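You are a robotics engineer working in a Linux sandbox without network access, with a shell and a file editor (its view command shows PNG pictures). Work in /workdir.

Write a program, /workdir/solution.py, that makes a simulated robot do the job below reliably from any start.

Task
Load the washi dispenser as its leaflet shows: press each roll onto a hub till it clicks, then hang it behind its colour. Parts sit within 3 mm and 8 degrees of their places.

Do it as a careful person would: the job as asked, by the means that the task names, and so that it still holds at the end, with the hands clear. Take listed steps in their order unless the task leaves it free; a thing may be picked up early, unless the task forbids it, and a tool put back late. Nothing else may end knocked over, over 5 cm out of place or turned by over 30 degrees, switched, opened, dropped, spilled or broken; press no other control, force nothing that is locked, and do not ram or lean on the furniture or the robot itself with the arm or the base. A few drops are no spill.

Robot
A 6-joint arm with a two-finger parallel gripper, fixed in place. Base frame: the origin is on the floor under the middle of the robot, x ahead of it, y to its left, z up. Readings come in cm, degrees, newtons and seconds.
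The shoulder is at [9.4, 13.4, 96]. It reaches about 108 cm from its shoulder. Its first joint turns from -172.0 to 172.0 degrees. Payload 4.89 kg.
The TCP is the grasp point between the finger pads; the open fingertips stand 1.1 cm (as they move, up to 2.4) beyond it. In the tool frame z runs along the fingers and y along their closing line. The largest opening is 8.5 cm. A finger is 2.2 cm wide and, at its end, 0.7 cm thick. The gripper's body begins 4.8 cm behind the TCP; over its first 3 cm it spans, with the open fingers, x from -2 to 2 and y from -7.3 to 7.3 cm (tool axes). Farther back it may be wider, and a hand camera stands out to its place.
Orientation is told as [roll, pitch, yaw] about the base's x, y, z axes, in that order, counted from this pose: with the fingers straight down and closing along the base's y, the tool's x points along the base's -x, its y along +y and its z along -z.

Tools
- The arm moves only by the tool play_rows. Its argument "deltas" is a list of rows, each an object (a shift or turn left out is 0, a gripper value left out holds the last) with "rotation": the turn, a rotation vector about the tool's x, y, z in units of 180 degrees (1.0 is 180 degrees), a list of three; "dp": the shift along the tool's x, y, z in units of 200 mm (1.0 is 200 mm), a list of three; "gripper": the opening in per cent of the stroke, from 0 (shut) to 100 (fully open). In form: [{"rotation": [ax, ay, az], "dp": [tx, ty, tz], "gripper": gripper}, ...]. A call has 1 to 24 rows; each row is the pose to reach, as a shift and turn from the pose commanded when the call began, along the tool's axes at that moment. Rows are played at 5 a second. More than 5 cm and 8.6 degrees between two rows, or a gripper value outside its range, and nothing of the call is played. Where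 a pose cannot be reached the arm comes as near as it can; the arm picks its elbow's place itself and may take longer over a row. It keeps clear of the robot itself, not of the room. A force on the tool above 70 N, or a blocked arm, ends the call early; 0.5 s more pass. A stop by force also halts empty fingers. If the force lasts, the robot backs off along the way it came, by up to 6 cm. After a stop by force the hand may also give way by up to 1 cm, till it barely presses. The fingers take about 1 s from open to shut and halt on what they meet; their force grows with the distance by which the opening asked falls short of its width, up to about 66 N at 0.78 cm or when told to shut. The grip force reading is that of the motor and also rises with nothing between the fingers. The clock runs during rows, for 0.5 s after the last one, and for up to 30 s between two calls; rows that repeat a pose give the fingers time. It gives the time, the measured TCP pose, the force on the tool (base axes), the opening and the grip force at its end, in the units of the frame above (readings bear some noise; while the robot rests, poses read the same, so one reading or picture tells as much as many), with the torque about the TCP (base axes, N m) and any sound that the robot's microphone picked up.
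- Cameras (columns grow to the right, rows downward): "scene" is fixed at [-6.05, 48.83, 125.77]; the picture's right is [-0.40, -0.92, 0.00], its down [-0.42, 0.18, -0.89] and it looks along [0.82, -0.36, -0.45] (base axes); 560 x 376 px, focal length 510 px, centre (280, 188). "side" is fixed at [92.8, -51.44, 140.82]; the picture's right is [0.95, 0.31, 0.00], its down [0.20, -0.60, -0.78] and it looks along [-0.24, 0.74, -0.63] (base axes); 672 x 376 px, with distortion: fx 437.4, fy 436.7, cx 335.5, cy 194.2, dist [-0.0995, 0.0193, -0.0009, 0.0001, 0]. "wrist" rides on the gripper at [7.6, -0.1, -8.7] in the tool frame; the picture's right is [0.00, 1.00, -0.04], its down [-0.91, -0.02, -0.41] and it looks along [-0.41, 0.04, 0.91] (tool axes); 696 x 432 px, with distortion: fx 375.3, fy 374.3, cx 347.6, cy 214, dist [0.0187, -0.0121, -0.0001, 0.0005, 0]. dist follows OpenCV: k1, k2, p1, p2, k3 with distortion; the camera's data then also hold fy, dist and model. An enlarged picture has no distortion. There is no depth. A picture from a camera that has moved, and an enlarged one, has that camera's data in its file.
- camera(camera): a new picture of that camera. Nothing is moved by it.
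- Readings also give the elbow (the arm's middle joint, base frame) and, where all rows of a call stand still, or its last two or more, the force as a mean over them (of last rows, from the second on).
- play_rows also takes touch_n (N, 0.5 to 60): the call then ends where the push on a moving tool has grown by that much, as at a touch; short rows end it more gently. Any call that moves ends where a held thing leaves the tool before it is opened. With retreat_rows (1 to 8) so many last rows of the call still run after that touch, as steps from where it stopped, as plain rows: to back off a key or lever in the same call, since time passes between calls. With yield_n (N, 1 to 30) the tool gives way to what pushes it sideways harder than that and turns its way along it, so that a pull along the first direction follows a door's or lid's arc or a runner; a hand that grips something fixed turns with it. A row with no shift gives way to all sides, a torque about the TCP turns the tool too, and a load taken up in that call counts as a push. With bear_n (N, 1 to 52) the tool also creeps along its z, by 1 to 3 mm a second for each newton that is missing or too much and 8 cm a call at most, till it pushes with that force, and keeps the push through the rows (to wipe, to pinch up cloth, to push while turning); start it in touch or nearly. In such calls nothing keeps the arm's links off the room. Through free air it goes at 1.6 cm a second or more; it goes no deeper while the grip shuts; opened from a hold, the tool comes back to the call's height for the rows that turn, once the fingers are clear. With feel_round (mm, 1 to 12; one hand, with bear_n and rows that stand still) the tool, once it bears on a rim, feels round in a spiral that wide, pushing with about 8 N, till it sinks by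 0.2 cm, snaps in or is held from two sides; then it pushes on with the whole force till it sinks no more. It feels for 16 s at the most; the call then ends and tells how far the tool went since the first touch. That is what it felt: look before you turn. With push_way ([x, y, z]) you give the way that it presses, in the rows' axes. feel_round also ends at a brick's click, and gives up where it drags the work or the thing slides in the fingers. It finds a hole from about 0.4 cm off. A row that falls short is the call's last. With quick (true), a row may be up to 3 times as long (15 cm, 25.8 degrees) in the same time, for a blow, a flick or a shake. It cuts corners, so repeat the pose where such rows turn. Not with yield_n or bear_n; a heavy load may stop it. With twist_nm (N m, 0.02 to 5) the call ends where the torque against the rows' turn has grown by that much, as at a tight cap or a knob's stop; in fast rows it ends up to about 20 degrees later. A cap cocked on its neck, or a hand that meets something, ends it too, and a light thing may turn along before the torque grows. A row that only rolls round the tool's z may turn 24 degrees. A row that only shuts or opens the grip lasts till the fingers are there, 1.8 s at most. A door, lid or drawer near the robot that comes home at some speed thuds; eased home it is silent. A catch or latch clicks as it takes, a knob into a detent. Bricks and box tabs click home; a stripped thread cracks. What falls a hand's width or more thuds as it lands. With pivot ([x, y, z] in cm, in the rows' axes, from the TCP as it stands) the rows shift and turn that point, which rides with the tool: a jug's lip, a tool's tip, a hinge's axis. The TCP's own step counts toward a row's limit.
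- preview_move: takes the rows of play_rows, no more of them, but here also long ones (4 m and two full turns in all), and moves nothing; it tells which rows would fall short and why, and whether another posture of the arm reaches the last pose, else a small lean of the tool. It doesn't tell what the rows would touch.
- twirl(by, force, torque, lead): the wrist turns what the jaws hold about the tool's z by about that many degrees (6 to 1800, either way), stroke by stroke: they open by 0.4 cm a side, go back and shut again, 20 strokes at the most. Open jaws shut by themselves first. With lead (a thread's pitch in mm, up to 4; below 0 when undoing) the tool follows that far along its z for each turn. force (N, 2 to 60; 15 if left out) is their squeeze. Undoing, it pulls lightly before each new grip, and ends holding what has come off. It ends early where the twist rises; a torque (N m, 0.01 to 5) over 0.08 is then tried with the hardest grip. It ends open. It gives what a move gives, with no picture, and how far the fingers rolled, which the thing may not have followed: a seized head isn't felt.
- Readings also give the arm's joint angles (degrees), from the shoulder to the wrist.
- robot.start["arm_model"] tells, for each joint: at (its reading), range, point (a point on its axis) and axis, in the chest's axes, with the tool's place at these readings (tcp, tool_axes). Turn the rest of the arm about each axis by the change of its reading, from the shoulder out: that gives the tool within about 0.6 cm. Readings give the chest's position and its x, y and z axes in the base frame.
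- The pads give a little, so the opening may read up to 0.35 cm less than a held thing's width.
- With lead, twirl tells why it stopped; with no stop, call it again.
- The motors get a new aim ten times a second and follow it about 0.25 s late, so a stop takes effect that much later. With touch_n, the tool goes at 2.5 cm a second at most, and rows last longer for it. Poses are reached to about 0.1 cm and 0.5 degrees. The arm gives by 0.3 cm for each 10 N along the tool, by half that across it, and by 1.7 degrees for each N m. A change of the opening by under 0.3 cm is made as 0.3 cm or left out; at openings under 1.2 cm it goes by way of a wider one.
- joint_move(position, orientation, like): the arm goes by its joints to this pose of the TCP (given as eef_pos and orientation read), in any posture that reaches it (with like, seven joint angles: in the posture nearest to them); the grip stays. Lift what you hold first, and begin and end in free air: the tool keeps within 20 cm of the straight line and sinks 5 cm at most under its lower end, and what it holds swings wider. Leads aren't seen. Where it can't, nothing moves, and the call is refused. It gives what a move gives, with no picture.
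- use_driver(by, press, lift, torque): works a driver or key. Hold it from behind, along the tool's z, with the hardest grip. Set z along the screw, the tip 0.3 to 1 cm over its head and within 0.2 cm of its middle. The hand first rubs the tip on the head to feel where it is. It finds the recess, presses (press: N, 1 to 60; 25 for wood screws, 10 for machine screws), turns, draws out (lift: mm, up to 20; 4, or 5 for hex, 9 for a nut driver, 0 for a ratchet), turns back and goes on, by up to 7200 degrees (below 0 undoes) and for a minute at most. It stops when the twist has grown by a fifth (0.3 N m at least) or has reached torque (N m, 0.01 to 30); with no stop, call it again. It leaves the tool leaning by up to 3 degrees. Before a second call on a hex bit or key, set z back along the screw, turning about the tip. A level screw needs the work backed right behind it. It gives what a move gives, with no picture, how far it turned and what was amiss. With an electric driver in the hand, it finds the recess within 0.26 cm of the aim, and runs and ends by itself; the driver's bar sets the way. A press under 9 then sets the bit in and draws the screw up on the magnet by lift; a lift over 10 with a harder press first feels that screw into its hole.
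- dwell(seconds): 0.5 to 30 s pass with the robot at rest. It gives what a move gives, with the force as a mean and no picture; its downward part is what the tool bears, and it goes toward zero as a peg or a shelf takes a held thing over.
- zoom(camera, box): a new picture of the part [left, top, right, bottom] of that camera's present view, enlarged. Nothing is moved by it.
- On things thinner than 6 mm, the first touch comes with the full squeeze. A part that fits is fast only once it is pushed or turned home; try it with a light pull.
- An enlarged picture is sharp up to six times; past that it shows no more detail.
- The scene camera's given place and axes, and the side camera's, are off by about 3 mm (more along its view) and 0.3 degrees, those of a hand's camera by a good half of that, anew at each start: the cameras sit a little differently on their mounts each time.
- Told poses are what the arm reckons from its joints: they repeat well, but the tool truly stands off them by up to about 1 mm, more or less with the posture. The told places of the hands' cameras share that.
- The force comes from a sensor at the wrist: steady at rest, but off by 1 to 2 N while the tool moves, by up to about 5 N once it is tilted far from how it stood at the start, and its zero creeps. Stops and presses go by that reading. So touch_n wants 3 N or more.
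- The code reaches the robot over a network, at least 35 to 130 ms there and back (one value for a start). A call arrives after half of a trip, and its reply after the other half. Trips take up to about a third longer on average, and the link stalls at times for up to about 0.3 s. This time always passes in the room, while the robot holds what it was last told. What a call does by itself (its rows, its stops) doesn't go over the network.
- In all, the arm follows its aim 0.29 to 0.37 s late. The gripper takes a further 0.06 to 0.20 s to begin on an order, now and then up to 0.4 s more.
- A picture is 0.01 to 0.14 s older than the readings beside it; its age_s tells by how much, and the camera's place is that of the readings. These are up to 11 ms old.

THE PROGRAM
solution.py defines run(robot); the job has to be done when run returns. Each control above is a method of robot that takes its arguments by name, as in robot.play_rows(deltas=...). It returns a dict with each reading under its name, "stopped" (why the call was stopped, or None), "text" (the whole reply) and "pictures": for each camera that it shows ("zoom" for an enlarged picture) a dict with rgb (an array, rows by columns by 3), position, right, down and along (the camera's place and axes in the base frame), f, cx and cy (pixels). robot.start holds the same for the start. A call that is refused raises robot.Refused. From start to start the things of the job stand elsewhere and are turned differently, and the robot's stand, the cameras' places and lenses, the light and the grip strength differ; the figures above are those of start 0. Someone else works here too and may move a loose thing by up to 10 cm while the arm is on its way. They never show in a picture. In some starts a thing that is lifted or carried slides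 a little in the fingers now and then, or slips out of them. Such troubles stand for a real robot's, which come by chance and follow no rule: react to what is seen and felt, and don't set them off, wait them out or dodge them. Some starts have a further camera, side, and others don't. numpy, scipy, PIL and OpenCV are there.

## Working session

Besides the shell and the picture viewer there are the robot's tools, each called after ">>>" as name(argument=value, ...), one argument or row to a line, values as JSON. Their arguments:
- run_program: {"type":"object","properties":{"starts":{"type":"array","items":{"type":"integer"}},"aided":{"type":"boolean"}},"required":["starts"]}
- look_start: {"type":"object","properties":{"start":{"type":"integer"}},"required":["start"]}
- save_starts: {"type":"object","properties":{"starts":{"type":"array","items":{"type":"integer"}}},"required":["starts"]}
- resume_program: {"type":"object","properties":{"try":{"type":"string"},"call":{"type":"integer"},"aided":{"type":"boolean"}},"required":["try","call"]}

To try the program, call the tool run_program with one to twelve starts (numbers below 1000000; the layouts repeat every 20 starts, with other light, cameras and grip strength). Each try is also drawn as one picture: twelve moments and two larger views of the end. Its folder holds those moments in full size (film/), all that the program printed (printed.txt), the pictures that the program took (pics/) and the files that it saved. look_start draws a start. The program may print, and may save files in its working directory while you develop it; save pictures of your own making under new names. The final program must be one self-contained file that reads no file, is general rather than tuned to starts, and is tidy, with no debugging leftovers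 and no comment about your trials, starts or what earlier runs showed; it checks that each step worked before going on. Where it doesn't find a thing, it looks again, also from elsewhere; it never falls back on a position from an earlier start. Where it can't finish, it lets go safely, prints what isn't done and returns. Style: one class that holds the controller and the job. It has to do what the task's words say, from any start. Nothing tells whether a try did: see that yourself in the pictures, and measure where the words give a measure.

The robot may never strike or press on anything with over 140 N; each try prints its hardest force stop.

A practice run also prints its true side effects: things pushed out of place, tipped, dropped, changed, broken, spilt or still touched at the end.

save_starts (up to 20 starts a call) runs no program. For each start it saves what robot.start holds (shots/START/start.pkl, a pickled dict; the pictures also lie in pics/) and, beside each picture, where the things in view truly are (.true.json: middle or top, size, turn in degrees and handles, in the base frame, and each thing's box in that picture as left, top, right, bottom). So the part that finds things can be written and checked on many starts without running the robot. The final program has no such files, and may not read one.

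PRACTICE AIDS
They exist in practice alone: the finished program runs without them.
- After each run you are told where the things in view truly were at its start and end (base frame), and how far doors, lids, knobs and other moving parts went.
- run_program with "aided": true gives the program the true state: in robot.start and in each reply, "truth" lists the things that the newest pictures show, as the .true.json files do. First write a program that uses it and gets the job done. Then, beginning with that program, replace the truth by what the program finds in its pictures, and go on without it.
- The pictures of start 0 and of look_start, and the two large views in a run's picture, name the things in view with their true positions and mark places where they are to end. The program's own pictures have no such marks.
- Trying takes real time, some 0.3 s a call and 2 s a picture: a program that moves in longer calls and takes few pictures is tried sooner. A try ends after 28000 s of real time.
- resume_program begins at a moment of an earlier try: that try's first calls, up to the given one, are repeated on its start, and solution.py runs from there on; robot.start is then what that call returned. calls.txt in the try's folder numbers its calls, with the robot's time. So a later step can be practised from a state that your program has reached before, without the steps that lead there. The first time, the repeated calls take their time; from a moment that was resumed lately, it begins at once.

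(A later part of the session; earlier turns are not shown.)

```bash
cd /workdir && mkdir -p dev && cat > dev/summ.py <<'E'
import pickle,json,glob,sys,numpy as np,cv2
def truth(s):
    T=[]
    for f in glob.glob(f'shots/{s}/pics/*.true.json'):
        for t in json.load(open(f))['things']:
            if not any(t['name']==u['name'] and t['centre']==u['centre'] for u in T): T.append(t)
    return sorted(T,key=lambda t:t['name'])
if __name__=='__main__':
  for s in range(20):
    d=pickle.load(open(f'shots/{s}/start.pkl','rb'))
    print('==',s,d['eef_pos'],d['orientation'],d['chest position'],list(d['pictures']),d['pictures']['scene']['position'])
    for t in truth(s): print('   ',t['name'],t['centre'],t['size'],t['yaw'],t['tilt'],t['foot_top_z'])
  for cam in ['scene','wrist','side']:
    for h in range(2):
        ims=[]
        for s in range(h*10,h*10+10):
            d=pickle.load(open(f'shots/{s}/start.pkl','rb'))
            im=d['pictures'][cam]['rgb'][:,:,::-1].copy()
            cv2.putText(im,str(s),(5,25),0,0.9,(0,255,255),2)
            ims.append(im)
        ims+= [ims[0]*0]*2
        cv2.imwrite(f'dev/m_{cam}{h}.png',np.vstack([np.hstack(ims[i:i+3]) for i in range(0,12,3)]))
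E
python3 dev/summ.py; python3 -c "import cv2,scipy,numpy,sys;print(cv2.__version__,scipy.__version__,numpy.__version__,sys.version)"
```

```text
== 0 [56.07, 1.18, 106.65] [-0.1, -0.1, 0.0] [0.01, -0.0, 95.99] ['scene', 'wrist', 'side'] [ -6.05  48.83 125.77]
    blue washi roll [84.8, 9.4, 74.1] [4.5, 4.5, 1.4] 138.0 0 [73.4, 74.8]
    green washi roll [89.4, -6.5, 74.1] [4.5, 4.5, 1.4] -57.0 0 [73.4, 74.8]
    orange washi roll [78.5, -1.3, 74.1] [4.5, 4.5, 1.4] -164.0 0 [73.4, 74.8]
    red washi roll [100.0, 10.8, 74.1] [4.5, 4.5, 1.4] 134.0 0 [73.4, 74.8]
    tape hub [46.5, 33.6, 75.9] [3.6, 3.6, 2.8] 167.0 0 [74.6, 77.3]
    tape hub [51.3, 39.8, 75.9] [3.6, 3.6, 2.8] 77.0 0 [74.6, 77.3]
    tape hub [52.7, 28.7, 75.9] [3.6, 3.6, 2.8] -31.0 0 [74.6, 77.3]
    tape hub [57.6, 35.0, 75.9] [3.6, 3.6, 2.8] 86.0 0 [74.6, 77.3]
    washi dispenser [74.0, 19.8, 75.9] [13.4, 9.3, 5.2] -117.0 0 [73.4, 78.5]
== 1 [43.47, -11.58, 105.74] [0.0, 0.0, 0.0] [-0.01, -0.0, 95.99] ['scene', 'wrist', 'side'] [-17.94 -31.3  114.56]
    blue washi roll [87.5, -35.0, 73.9] [4.6, 4.6, 1.4] -51.0 0 [73.2, 74.6]
    green washi roll [74.6, -38.0, 73.9] [4.6, 4.6, 1.4] 69.0 0 [73.2, 74.6]
    hub block [48.2, -7.1, 74.1] [13.7, 13.7, 1.7] -70.0 0 [73.2, 74.9]
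    locking collar [35.9, 17.9, 73.7] [14.4, 4.9, 1.0] -28.0 0 [73.2, 74.2]
    orange washi roll [79.1, -45.9, 73.9] [4.6, 4.6, 1.4] -124.0 0 [73.2, 74.6]
    red washi roll [83.4, -29.0, 73.9] [4.6, 4.6, 1.4] 83.0 0 [73.2, 74.6]
    tape hub [43.0, -4.7, 75.9] [3.6, 3.6, 2.8] -147.0 0 [74.4, 77.3]
    tape hub [50.5, -1.9, 75.9] [3.6, 3.6, 2.8] 17.0 0 [74.4, 77.3]
    tape hub [45.8, -12.2, 75.9] [3.6, 3.6, 2.8] 72.0 0 [74.4, 77.3]
    tape hub [53.3, -9.4, 75.9] [3.6, 3.6, 2.8] -74.0 0 [74.4, 77.3]
    washi dispenser [69.6, -18.9, 75.9] [13.5, 9.4, 5.2] -59.0 0 [73.2, 78.5]
== 2 [37.09, -34.77, 100.94] [0.0, 0.0, 0.0] [0.01, 0.01, 96.01] ['scene', 'wrist', 'side'] [  -8.92 -112.92  109.71]
    blue washi roll [40.8, -66.3, 74.5] [4.7, 4.7, 1.5] 152.0 0 [73.7, 75.2]
    dispenser leaflet [70.1, -39.5, 86.9] [41.6, 19.1, 26.3] -97.0 0 [73.7, 100.0]
    green washi roll [58.7, -65.8, 74.5] [4.7, 4.7, 1.5] 66.0 0 [73.7, 75.2]
    hub block [39.7, -24.5, 74.6] [14.1, 14.1, 1.8] -77.0 0 [73.7, 75.5]
    orange washi roll [45.1, -75.3, 74.5] [4.7, 4.7, 1.5] 63.0 0 [73.7, 75.2]
    red washi roll [49.7, -60.2, 74.5] [4.7, 4.7, 1.5] 115.0 0 [73.7, 75.2]
    tape hub [34.8, -21.4, 76.4] [3.7, 3.7, 2.9] -144.0 0 [75.0, 77.9]
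    tape hub [42.8, -19.5, 76.4] [3.7, 3.7, 2.9] 85.0 0 [75.0, 77.9]
    tape hub [36.7, -29.5, 76.4] [3.7, 3.7, 2.9] 99.0 0 [75.0, 77.9]
    tape hub [44.7, -27.6, 76.4] [3.7, 3.7, 2.9] 137.0 0 [75.0, 77.9]
    washi dispenser [41.0, -51.5, 76.4] [14.0, 9.7, 5.4] -91.0 0 [73.7, 79.1]
== 3 [44.23, -19.92, 99.5] [-0.2, 0.1, 0.0] [-0.01, -0.0, 96.01] ['scene', 'wrist', 'side'] [  1.02  48.42 111.54]
    blue washi roll [80.7, 2.9, 73.5] [4.6, 4.6, 1.4] 136.0 0 [72.8, 74.2]
    green washi roll [97.5, 12.9, 73.5] [4.6, 4.6, 1.4] 112.0 0 [72.8, 74.2]
    orange washi roll [93.0, 7.8, 73.5] [4.6, 4.6, 1.4] 169.0 0 [72.8, 74.2]
    red washi roll [108.1, -2.4, 73.5] [4.6, 4.6, 1.4] -176.0 0 [72.8, 74.2]
    tape hub [54.7, 21.5, 75.4] [3.6, 3.6, 2.8] -79.0 0 [74.0, 76.9]
    tape hub [55.9, 29.4, 75.4] [3.6, 3.6, 2.8] -132.0 0 [74.0, 76.9]
    tape hub [62.6, 20.3, 75.4] [3.6, 3.6, 2.8] 67.0 0 [74.0, 76.9]
    tape hub [63.7, 28.2, 75.4] [3.6, 3.6, 2.8] 68.0 0 [74.0, 76.9]
    washi dispenser [79.0, 16.9, 75.4] [13.5, 9.4, 5.2] -8.0 0 [72.8, 78.1]
== 4 [47.45, -27.67, 98.38] [0.0, 0.0, 0.0] [-0.01, -0.03, 95.99] ['scene', 'wrist', 'side'] [  -2.87 -132.76  121.9 ]
    blue washi roll [23.6, -66.4, 73.8] [4.7, 4.7, 1.5] 137.0 0 [73.1, 74.5]
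    dispenser leaflet [65.2, -47.3, 86.7] [43.1, 19.8, 27.2] -78.0 0 [73.1, 100.3]
    green washi roll [49.6, -85.2, 73.8] [4.7, 4.7, 1.5] 120.0 0 [73.1, 74.5]
    hub block [32.6, -32.2, 74.0] [14.1, 14.1, 1.8] -102.0 0 [73.1, 74.8]
    letter o block [53.7, -18.2, 74.5] [1.8, 2.8, 2.8] -103.0 0 [73.1, 75.9]
    letter r block [53.0, -4.3, 74.4] [1.5, 2.6, 2.6] -101.0 0 [73.1, 75.7]
    letter v block [54.3, 5.6, 74.5] [1.8, 2.8, 2.8] -95.0 0 [73.1, 75.9]
    locking collar [43.4, -6.4, 73.6] [14.4, 4.9, 1.0] -117.0 0 [73.1, 74.0]
    orange washi roll [22.5, -79.9, 73.8] [4.7, 4.7, 1.5] -150.0 0 [73.1, 74.5]
    red washi roll [28.2, -73.4, 73.8] [4.7, 4.7, 1.5] 62.0 0 [73.1, 74.5]
    tape hub [29.4, -27.3, 75.8] [3.7, 3.7, 2.9] 64.0 0 [74.3, 77.2]
    tape hub [37.5, -29.0, 75.8] [3.7, 3.7, 2.9] -46.0 0 [74.3, 77.2]
    tape hub [27.7, -35.3, 75.8] [3.7, 3.7, 2.9] 165.0 0 [74.3, 77.2]
    tape hub [35.7, -37.1, 75.8] [3.7, 3.7, 2.9] -81.0 0 [74.3, 77.2]
    washi dispenser [35.6, -52.9, 75.8] [14.0, 9.7, 5.4] -41.0 0 [73.1, 78.5]
== 5 [56.87, 25.79, 107.04] [-0.1, 0.0, 0.0] [0.02, -0.01, 96.02] ['scene', 'wrist', 'side'] [122.59 -58.49 131.81]
    blue washi roll [84.7, 47.7, 74.5] [4.6, 4.6, 1.4] -138.0 0 [73.8, 75.2]
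    green washi roll [80.0, 42.3, 74.5] [4.6, 4.6, 1.4] -171.0 0 [73.8, 75.2]
    hub block [41.3, 39.0, 74.7] [13.9, 13.9, 1.7] -3.0 0 [73.8, 75.5]
    orange washi roll [90.3, 41.5, 74.5] [4.6, 4.6, 1.4] -11.0 0 [73.8, 75.2]
    red washi roll [80.3, 31.2, 74.5] [4.6, 4.6, 1.4] 150.0 0 [73.8, 75.2]
    tape hub [37.0, 35.2, 76.4] [3.7, 3.7, 2.8] -164.0 0 [75.0, 77.9]
    tape hub [37.5, 43.3, 76.4] [3.7, 3.7, 2.8] 149.0 0 [75.0, 77.9]
    tape hub [45.1, 34.7, 76.4] [3.7, 3.7, 2.8] 169.0 0 [75.0, 77.9]
    tape hub [45.6, 42.8, 76.4] [3.7, 3.7, 2.8] 81.0 0 [75.0, 77.9]
    washi dispenser [62.6, 34.0, 76.4] [13.7, 9.5, 5.3] 17.0 0 [73.8, 79.1]
== 6 [53.43, 13.3, 104.31] [0.1, 0.0, -0.1] [-0.01, 0.01, 95.99] ['scene', 'wrist', 'side'] [124.77 -59.08 115.52]
    blue washi roll [82.1, -5.0, 73.6] [4.7, 4.7, 1.4] -55.0 0 [72.9, 74.3]
    green washi roll [97.2, 0.3, 73.6] [4.7, 4.7, 1.4] 127.0 0 [72.9, 74.3]
    hub block [50.5, 14.3, 73.8] [14.0, 14.0, 1.7] -9.0 0 [72.9, 74.7]
    orange washi roll [74.1, -11.0, 73.6] [4.7, 4.7, 1.4] 126.0 0 [72.9, 74.3]
    red washi roll [84.9, -20.6, 73.6] [4.7, 4.7, 1.4] 136.0 0 [72.9, 74.3]
    tape hub [45.8, 10.9, 75.6] [3.7, 3.7, 2.9] -99.0 0 [74.1, 77.0]
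    tape hub [47.1, 18.9, 75.6] [3.7, 3.7, 2.9] -119.0 0 [74.1, 77.0]
    tape hub [53.8, 9.6, 75.6] [3.7, 3.7, 2.9] 47.0 0 [74.1, 77.0]
    tape hub [55.2, 17.6, 75.6] [3.7, 3.7, 2.9] 40.0 0 [74.1, 77.0]
    washi dispenser [69.3, 9.6, 75.6] [13.8, 9.6, 5.3] 89.0 0 [72.9, 78.3]
== 7 [39.95, -23.4, 97.33] [0.1, 0.0, -0.1] [0.01, 0.01, 96.01] ['scene', 'wrist', 'side'] [ 98.73 -91.74 109.76]
    blue washi roll [89.1, -16.4, 73.3] [4.6, 4.6, 1.4] 133.0 0 [72.6, 74.0]
    green washi roll [94.1, -26.9, 73.3] [4.6, 4.6, 1.4] -91.0 0 [72.6, 74.0]
    hub block [64.0, 0.9, 73.5] [13.7, 13.7, 1.7] -59.0 0 [72.6, 74.3]
    orange washi roll [87.6, -32.4, 73.3] [4.6, 4.6, 1.4] -25.0 0 [72.6, 74.0]
    red washi roll [78.5, -33.5, 73.3] [4.6, 4.6, 1.4] 124.0 0 [72.6, 74.0]
    tape hub [58.5, 2.2, 75.2] [3.6, 3.6, 2.8] -115.0 0 [73.8, 76.6]
    tape hub [65.3, 6.4, 75.2] [3.6, 3.6, 2.8] -36.0 0 [73.8, 76.6]
    tape hub [62.7, -4.6, 75.2] [3.6, 3.6, 2.8] -143.0 0 [73.8, 76.6]
    tape hub [69.5, -0.4, 75.2] [3.6, 3.6, 2.8] -138.0 0 [73.8, 76.6]
    washi dispenser [76.5, -13.7, 75.2] [13.5, 9.4, 5.2] 36.0 0 [72.6, 77.8]
== 8 [51.46, 27.0, 99.54] [0.0, 0.0, 0.0] [-0.0, 0.0, 95.99] ['scene', 'wrist', 'side'] [ 80.39 -79.42 102.99]
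    blue washi roll [85.1, -1.1, 73.0] [4.6, 4.6, 1.4] 55.0 0 [72.3, 73.7]
    green washi roll [86.5, -13.8, 73.0] [4.6, 4.6, 1.4] 137.0 0 [72.3, 73.7]
    hub block [60.0, 23.7, 73.2] [13.6, 13.6, 1.7] -25.0 0 [72.3, 74.0]
    letter o block [54.4, 40.3, 73.8] [1.9, 3.0, 3.0] -22.0 0 [72.3, 75.3]
    letter r block [50.0, 47.0, 73.8] [1.7, 2.9, 2.9] 9.0 0 [72.3, 75.3]
    letter v block [42.6, 42.6, 73.8] [1.9, 2.9, 2.9] 11.0 0 [72.3, 75.3]
    locking collar [34.0, 33.9, 72.8] [13.1, 4.4, 0.9] -27.0 0 [72.3, 73.2]
    orange washi roll [93.7, -13.9, 73.0] [4.6, 4.6, 1.4] 123.0 0 [72.3, 73.7]
    red washi roll [79.2, -16.9, 73.0] [4.6, 4.6, 1.4] 81.0 0 [72.3, 73.7]
    tape hub [54.7, 21.8, 74.9] [3.6, 3.6, 2.8] 64.0 0 [73.5, 76.3]
    tape hub [58.1, 29.0, 74.9] [3.6, 3.6, 2.8] -122.0 0 [73.5, 76.3]
    tape hub [61.9, 18.4, 74.9] [3.6, 3.6, 2.8] 86.0 0 [73.5, 76.3]
    tape hub [65.3, 25.6, 74.9] [3.6, 3.6, 2.8] -163.0 0 [73.5, 76.3]
    type holder [28.1, 47.4, 73.6] [13.1, 4.6, 2.6] -3.0 0 [72.3, 74.9]
    washi dispenser [74.0, 4.3, 74.9] [13.5, 9.4, 5.2] -89.0 0 [72.3, 77.6]
== 9 [50.7, 23.93, 99.15] [0.0, -0.1, 0.0] [0.02, 0.01, 95.99] ['scene', 'wrist', 'side'] [-41.15  54.64 114.97]
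    blue washi roll [80.8, 23.0, 73.8] [4.7, 4.7, 1.5] -15.0 0 [73.0, 74.5]
    dispenser leaflet [84.6, 43.9, 86.5] [42.5, 19.5, 26.9] -45.0 0 [73.0, 99.9]
    green washi roll [86.6, 11.8, 73.8] [4.7, 4.7, 1.5] -46.0 0 [73.0, 74.5]
    hub block [56.9, 34.8, 73.9] [14.2, 14.2, 1.8] -71.0 0 [73.0, 74.8]
    letter o block [37.7, 52.1, 74.4] [1.7, 2.7, 2.7] -63.0 0 [73.0, 75.7]
    locking collar [24.3, 44.4, 73.5] [14.7, 5.0, 1.0] -31.0 0 [73.0, 74.0]
    orange washi roll [76.3, -0.7, 73.8] [4.7, 4.7, 1.5] 166.0 0 [73.0, 74.5]
    red washi roll [95.6, 3.5, 73.8] [4.7, 4.7, 1.5] -169.0 0 [73.0, 74.5]
    tape hub [51.6, 37.4, 75.8] [3.7, 3.7, 2.9] 106.0 0 [74.3, 77.2]
    tape hub [59.4, 40.1, 75.8] [3.7, 3.7, 2.9] 164.0 0 [74.3, 77.2]
    tape hub [54.3, 29.6, 75.8] [3.7, 3.7, 2.9] -154.0 0 [74.3, 77.2]
    tape hub [62.2, 32.3, 75.8] [3.7, 3.7, 2.9] -77.0 0 [74.3, 77.2]
    washi dispenser [64.3, 10.4, 75.8] [14.0, 9.7, 5.4] -87.0 0 [73.0, 78.5]
== 10 [42.02, 28.28, 100.91] [0.0, 0.0, 0.0] [-0.0, -0.01, 96.01] ['scene', 'wrist', 'side'] [119.35 -55.09 108.86]
    blue washi roll [71.5, -10.3, 74.4] [4.6, 4.6, 1.4] 154.0 0 [73.7, 75.1]
    dispenser leaflet [77.2, 30.5, 86.0] [39.0, 17.9, 24.6] -25.0 0 [73.7, 98.3]
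    green washi roll [74.4, -25.1, 74.4] [4.6, 4.6, 1.4] 141.0 0 [73.7, 75.1]
    hub block [52.6, 12.4, 74.5] [13.8, 13.8, 1.7] -56.0 0 [73.7, 75.4]
    letter o block [34.4, 35.1, 75.1] [1.9, 3.0, 3.0] -43.0 0 [73.7, 76.6]
    letter r block [33.8, 52.9, 75.0] [1.6, 2.8, 2.8] -41.0 0 [73.7, 76.4]
    letter v block [24.0, 51.4, 75.0] [1.7, 2.7, 2.7] -94.0 0 [73.7, 76.4]
    locking collar [20.7, 36.6, 74.1] [14.4, 4.9, 1.0] -30.0 0 [73.7, 74.6]
    orange washi roll [87.3, -10.0, 74.4] [4.6, 4.6, 1.4] 174.0 0 [73.7, 75.1]
    red washi roll [77.8, -0.6, 74.4] [4.6, 4.6, 1.4] 112.0 0 [73.7, 75.1]
    tape hub [47.0, 13.4, 76.3] [3.6, 3.6, 2.8] -6.0 0 [74.9, 77.7]
    tape hub [53.6, 18.0, 76.3] [3.6, 3.6, 2.8] -98.0 0 [74.9, 77.7]
    tape hub [51.5, 6.8, 76.3] [3.6, 3.6, 2.8] 153.0 0 [74.9, 77.7]
    tape hub [58.2, 11.3, 76.3] [3.6, 3.6, 2.8] -97.0 0 [74.9, 77.7]
    washi dispenser [57.2, -4.8, 76.3] [13.7, 9.5, 5.3] 61.0 0 [73.7, 78.9]
== 11 [54.93, 11.2, 97.88] [0.0, -0.1, 0.0] [0.01, 0.0, 96.01] ['scene', 'wrist', 'side'] [  84.12 -121.49  117.91]
    blue washi roll [93.7, -31.6, 73.2] [4.4, 4.4, 1.4] 148.0 0 [72.5, 73.8]
    green washi roll [82.9, -26.8, 73.2] [4.4, 4.4, 1.4] -143.0 0 [72.5, 73.8]
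    hub block [68.6, 6.9, 73.3] [13.3, 13.3, 1.7] -60.0 0 [72.5, 74.1]
    letter o block [51.0, 34.6, 73.8] [1.7, 2.7, 2.7] -54.0 0 [72.5, 75.2]
    letter r block [47.9, 40.9, 73.9] [1.7, 2.9, 2.9] -64.0 0 [72.5, 75.4]
    locking collar [43.6, 27.5, 72.9] [13.4, 4.5, 0.9] -86.0 0 [72.5, 73.4]
    orange washi roll [91.0, -18.4, 73.2] [4.4, 4.4, 1.4] -49.0 0 [72.5, 73.8]
    red washi roll [101.5, -23.1, 73.2] [4.4, 4.4, 1.4] 127.0 0 [72.5, 73.8]
    tape hub [63.3, 8.4, 75.0] [3.5, 3.5, 2.7] -120.0 0 [73.6, 76.4]
    tape hub [70.1, 12.3, 75.0] [3.5, 3.5, 2.7] 178.0 0 [73.6, 76.4]
    tape hub [67.2, 1.6, 75.0] [3.5, 3.5, 2.7] -76.0 0 [73.6, 76.4]
    tape hub [73.9, 5.5, 75.0] [3.5, 3.5, 2.7] -75.0 0 [73.6, 76.4]
    washi dispenser [79.8, -8.0, 75.0] [13.2, 9.2, 5.1] -14.0 0 [72.5, 77.6]
== 12 [53.15, 33.32, 107.07] [0.0, -0.1, 0.0] [-0.01, 0.01, 95.99] ['scene', 'wrist', 'side'] [ -5.46  57.87 105.13]
    blue washi roll [65.6, -1.3, 74.1] [4.6, 4.6, 1.4] 139.0 0 [73.4, 74.8]
    dispenser leaflet [83.0, 38.0, 86.8] [42.6, 19.5, 26.9] -48.0 0 [73.4, 100.3]
    green washi roll [80.4, -0.6, 74.1] [4.6, 4.6, 1.4] -166.0 0 [73.4, 74.8]
    hub block [41.2, 16.0, 74.3] [13.9, 13.9, 1.7] -36.0 0 [73.4, 75.1]
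    letter o block [39.5, 38.5, 74.9] [1.9, 3.0, 3.0] -68.0 0 [73.4, 76.4]
    letter r block [35.8, 47.6, 74.8] [1.6, 2.7, 2.7] -64.0 0 [73.4, 76.1]
    letter v block [26.6, 48.2, 74.8] [1.8, 2.8, 2.8] -63.0 0 [73.4, 76.2]
    orange washi roll [80.8, -14.8, 74.1] [4.6, 4.6, 1.4] 123.0 0 [73.4, 74.8]
    red washi roll [93.5, -1.2, 74.1] [4.6, 4.6, 1.4] 173.0 0 [73.4, 74.8]
    tape hub [35.5, 15.2, 76.0] [3.7, 3.7, 2.9] 172.0 0 [74.6, 77.5]
    tape hub [40.4, 21.7, 76.0] [3.7, 3.7, 2.9] -104.0 0 [74.6, 77.5]
    tape hub [42.1, 10.4, 76.0] [3.7, 3.7, 2.9] 63.0 0 [74.6, 77.5]
    tape hub [46.9, 16.9, 76.0] [3.7, 3.7, 2.9] -76.0 0 [74.6, 77.5]
    washi dispenser [70.1, 15.4, 76.0] [13.7, 9.5, 5.3] -29.0 0 [73.4, 78.7]
== 13 [28.03, 38.54, 108.25] [0.0, 0.0, -0.1] [-0.01, 0.0, 96.01] ['scene', 'wrist', 'side'] [101.63 -60.05 123.9 ]
    blue washi roll [104.1, 12.4, 74.4] [4.7, 4.7, 1.5] 130.0 0 [73.6, 75.1]
    green washi roll [97.5, 18.5, 74.4] [4.7, 4.7, 1.5] 152.0 0 [73.6, 75.1]
    letter o block [48.2, 51.3, 75.2] [1.9, 3.0, 3.0] -83.0 0 [73.6, 76.7]
    letter r block [40.8, 50.0, 75.0] [1.6, 2.7, 2.7] -55.0 0 [73.6, 76.3]
    letter v block [32.0, 53.2, 75.0] [1.7, 2.6, 2.6] -78.0 0 [73.6, 76.3]
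    locking collar [37.3, 41.3, 74.1] [12.9, 4.4, 0.9] -60.0 0 [73.6, 74.5]
    orange washi roll [86.6, 5.0, 74.4] [4.7, 4.7, 1.5] -128.0 0 [73.6, 75.1]
    red washi roll [93.8, 7.4, 74.4] [4.7, 4.7, 1.5] 124.0 0 [73.6, 75.1]
    stamp leaflet [33.8, 75.0, 86.6] [40.9, 18.8, 25.9] -30.0 0 [73.6, 99.5]
    tape hub [54.3, 31.8, 76.3] [3.7, 3.7, 2.9] -94.0 0 [74.9, 77.8]
    tape hub [57.5, 39.4, 76.3] [3.7, 3.7, 2.9] -142.0 0 [74.9, 77.8]
    tape hub [61.9, 28.7, 76.3] [3.7, 3.7, 2.9] -63.0 0 [74.9, 77.8]
    tape hub [65.1, 36.2, 76.3] [3.7, 3.7, 2.9] -28.0 0 [74.9, 77.8]
    type holder [21.2, 54.5, 74.9] [12.9, 4.6, 2.5] -12.0 0 [73.6, 76.2]
    washi dispenser [79.6, 20.6, 76.3] [14.0, 9.7, 5.4] -174.0 0 [73.6, 79.0]
== 14 [52.84, 18.85, 102.39] [0.0, -0.1, 0.0] [-0.0, 0.02, 96.01] ['scene', 'wrist', 'side'] [  66.22 -103.95  105.47]
    blue washi roll [66.2, -33.7, 74.1] [4.4, 4.4, 1.4] 166.0 0 [73.5, 74.8]
    dispenser leaflet [75.4, 5.3, 86.4] [41.1, 18.8, 26.0] -50.0 0 [73.4, 99.4]
    green washi roll [73.3, -26.5, 74.1] [4.4, 4.4, 1.4] 56.0 0 [73.5, 74.8]
    hub block [50.5, -9.1, 74.3] [13.3, 13.3, 1.7] -61.0 0 [73.4, 75.1]
    letter o block [54.4, 20.9, 74.9] [1.8, 2.8, 2.8] -108.0 0 [73.4, 76.3]
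    letter r block [47.5, 26.8, 74.9] [1.7, 2.9, 2.9] -6.0 0 [73.4, 76.4]
    letter v block [40.3, 33.3, 74.8] [1.7, 2.6, 2.6] -84.0 0 [73.4, 76.1]
    locking collar [40.4, 17.9, 73.9] [12.6, 4.3, 0.8] -75.0 0 [73.4, 74.3]
    orange washi roll [95.4, -25.3, 74.1] [4.4, 4.4, 1.4] 155.0 0 [73.5, 74.8]
    red washi roll [86.0, -38.3, 74.1] [4.4, 4.4, 1.4] 130.0 0 [73.5, 74.8]
    tape hub [45.3, -7.6, 76.0] [3.5, 3.5, 2.7] -70.0 0 [74.6, 77.4]
    tape hub [52.0, -3.8, 76.0] [3.5, 3.5, 2.7] 36.0 0 [74.6, 77.4]
    tape hub [49.0, -14.4, 76.0] [3.5, 3.5, 2.7] -122.0 0 [74.6, 77.4]
    tape hub [55.8, -10.6, 76.0] [3.5, 3.5, 2.7] -78.0 0 [74.6, 77.4]
    type holder [35.2, 44.2, 74.7] [12.6, 4.5, 2.5] -97.0 0 [73.4, 75.9]
    washi dispenser [68.9, -16.2, 76.0] [13.2, 9.1, 5.1] 47.0 0 [73.4, 78.5]
== 15 [55.94, 3.12, 100.91] [0.0, 0.0, 0.0] [-0.01, 0.01, 95.98] ['scene', 'wrist', 'side'] [149.97 -89.7  123.63]
    blue washi roll [76.5, -11.2, 74.2] [4.8, 4.8, 1.5] 112.0 0 [73.4, 74.9]
    dispenser leaflet [90.5, 8.5, 87.0] [42.9, 19.7, 27.1] -26.0 0 [73.4, 100.5]
    green washi roll [70.6, -16.8, 74.2] [4.8, 4.8, 1.5] 130.0 0 [73.4, 74.9]
    hub block [47.4, 12.7, 74.3] [14.3, 14.3, 1.8] -74.0 0 [73.4, 75.2]
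    letter o block [42.7, 31.1, 74.9] [1.8, 2.9, 2.9] 5.0 0 [73.4, 76.3]
    orange washi roll [70.3, -32.1, 74.2] [4.8, 4.8, 1.5] 43.0 0 [73.4, 74.9]
    red washi roll [86.1, -22.8, 74.2] [4.8, 4.8, 1.5] 100.0 0 [73.4, 74.9]
    tape hub [42.3, 15.6, 76.2] [3.8, 3.8, 2.9] -103.0 0 [74.7, 77.6]
    tape hub [50.3, 17.9, 76.2] [3.8, 3.8, 2.9] 175.0 0 [74.7, 77.6]
    tape hub [44.5, 7.6, 76.2] [3.8, 3.8, 2.9] 77.0 0 [74.7, 77.6]
    tape hub [52.5, 9.9, 76.2] [3.8, 3.8, 2.9] 2.0 0 [74.7, 77.6]
    washi dispenser [58.4, -2.7, 76.2] [14.1, 9.8, 5.5] -50.0 0 [73.4, 78.9]
== 16 [52.84, -11.94, 104.11] [0.0, -0.1, 0.0] [0.0, 0.01, 95.99] ['scene', 'wrist', 'side'] [123.18 -84.26 107.92]
    blue washi roll [80.3, -30.2, 73.3] [4.6, 4.6, 1.4] 104.0 0 [72.6, 74.1]
    green washi roll [89.1, -20.5, 73.3] [4.6, 4.6, 1.4] 170.0 0 [72.6, 74.1]
    hub block [59.4, 2.9, 73.5] [13.8, 13.8, 1.7] -77.0 0 [72.6, 74.4]
    orange washi roll [83.8, -42.6, 73.3] [4.6, 4.6, 1.4] -130.0 0 [72.6, 74.1]
    red washi roll [94.5, -25.1, 73.3] [4.6, 4.6, 1.4] -70.0 0 [72.6, 74.1]
    tape hub [54.5, 5.9, 75.3] [3.6, 3.6, 2.8] 98.0 0 [73.8, 76.7]
    tape hub [62.4, 7.7, 75.3] [3.6, 3.6, 2.8] 72.0 0 [73.8, 76.7]
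    tape hub [56.3, -2.0, 75.3] [3.6, 3.6, 2.8] -76.0 0 [73.8, 76.7]
    tape hub [64.2, -0.2, 75.3] [3.6, 3.6, 2.8] -124.0 0 [73.8, 76.7]
    washi dispenser [66.4, -13.9, 75.3] [13.7, 9.5, 5.3] 2.0 0 [72.6, 77.9]
== 17 [44.1, -26.41, 98.18] [-0.1, 0.0, 0.0] [0.01, -0.0, 95.99] ['scene', 'wrist', 'side'] [ 89.23 -81.61 105.24]
    blue washi roll [71.5, -10.5, 74.2] [4.6, 4.6, 1.4] 99.0 0 [73.5, 74.9]
    green washi roll [91.3, -2.0, 74.2] [4.6, 4.6, 1.4] 111.0 0 [73.5, 74.9]
    orange washi roll [67.8, -15.9, 74.2] [4.6, 4.6, 1.4] 103.0 0 [73.5, 74.9]
    red washi roll [73.8, -22.3, 74.2] [4.6, 4.6, 1.4] 116.0 0 [73.5, 74.9]
    tape hub [46.8, 22.6, 76.2] [3.7, 3.7, 2.9] 123.0 0 [74.7, 77.6]
    tape hub [54.9, 23.2, 76.2] [3.7, 3.7, 2.9] -108.0 0 [74.7, 77.6]
    tape hub [47.5, 14.5, 76.2] [3.7, 3.7, 2.9] 0.0 0 [74.7, 77.6]
    tape hub [55.5, 15.2, 76.2] [3.7, 3.7, 2.9] -31.0 0 [74.7, 77.6]
    washi dispenser [61.3, -2.1, 76.2] [13.7, 9.5, 5.3] 22.0 0 [73.5, 78.8]
== 18 [49.91, 25.54, 98.96] [0.0, 0.0, 0.0] [-0.0, -0.01, 96.02] ['scene', 'wrist', 'side'] [  35.05 -125.49  133.89]
    blue washi roll [88.8, -37.7, 72.9] [4.6, 4.6, 1.4] 140.0 0 [72.2, 73.6]
    green washi roll [59.2, -33.4, 72.9] [4.6, 4.6, 1.4] 130.0 0 [72.2, 73.6]
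    hub block [49.9, 2.5, 73.0] [13.8, 13.8, 1.7] -94.0 0 [72.2, 73.9]
    letter o block [49.4, 21.5, 73.6] [1.8, 2.8, 2.8] -75.0 0 [72.2, 75.0]
    letter r block [53.0, 29.8, 73.5] [1.6, 2.7, 2.7] -48.0 0 [72.2, 74.9]
    letter v block [40.2, 37.4, 73.6] [1.8, 2.9, 2.9] -15.0 0 [72.2, 75.1]
    locking collar [41.1, 29.7, 72.7] [14.6, 5.0, 1.0] -13.0 0 [72.2, 73.1]
    orange washi roll [75.1, -30.3, 72.9] [4.6, 4.6, 1.4] 151.0 0 [72.2, 73.6]
    red washi roll [79.1, -38.4, 72.9] [4.6, 4.6, 1.4] 91.0 0 [72.2, 73.6]
    stamp leaflet [55.9, 58.0, 86.2] [44.5, 20.4, 28.1] -42.0 0 [72.2, 100.3]
    tape hub [46.2, 6.7, 74.8] [3.6, 3.6, 2.8] -175.0 0 [73.4, 76.2]
    tape hub [54.2, 6.2, 74.8] [3.6, 3.6, 2.8] -43.0 0 [73.4, 76.2]
    tape hub [45.6, -1.3, 74.8] [3.6, 3.6, 2.8] -79.0 0 [73.4, 76.2]
    tape hub [53.7, -1.8, 74.8] [3.6, 3.6, 2.8] -12.0 0 [73.4, 76.2]
    type holder [27.9, 43.3, 73.6] [14.6, 5.2, 2.9] -59.0 0 [72.2, 75.1]
    washi dispenser [66.4, -15.0, 74.8] [13.6, 9.5, 5.3] 116.0 0 [72.2, 77.4]
== 19 [62.39, -10.61, 99.69] [0.1, -0.1, 0.1] [0.01, 0.0, 96.0] ['scene', 'wrist', 'side'] [  18.44 -118.91  120.03]
    blue washi roll [64.8, -31.2, 74.2] [4.5, 4.5, 1.4] -69.0 0 [73.5, 74.9]
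    dispenser leaflet [90.2, 12.7, 86.2] [40.2, 18.4, 25.4] -70.0 0 [73.5, 98.9]
    green washi roll [89.7, -34.5, 74.2] [4.5, 4.5, 1.4] 126.0 0 [73.5, 74.9]
    hub block [55.0, 9.1, 74.4] [13.5, 13.5, 1.7] -18.0 0 [73.5, 75.2]
    orange washi roll [81.6, -29.4, 74.2] [4.5, 4.5, 1.4] 114.0 0 [73.5, 74.9]
    red washi roll [74.8, -32.5, 74.2] [4.5, 4.5, 1.4] 156.0 0 [73.5, 74.9]
    tape hub [50.1, 6.6, 76.1] [3.6, 3.6, 2.8] 101.0 0 [74.7, 77.5]
    tape hub [52.5, 14.0, 76.1] [3.6, 3.6, 2.8] 158.0 0 [74.7, 77.5]
    tape hub [57.5, 4.1, 76.1] [3.6, 3.6, 2.8] 53.0 0 [74.7, 77.5]
    tape hub [60.0, 11.6, 76.1] [3.6, 3.6, 2.8] -87.0 0 [74.7, 77.5]
    washi dispenser [75.8, -17.2, 76.1] [13.3, 9.2, 5.1] 22.0 0 [73.5, 78.6]
4.12.0 1.16.1 2.3.5 3.13.15 (main, Aug  5 2026, 12:25:43) [GCC 15.3.0]
```

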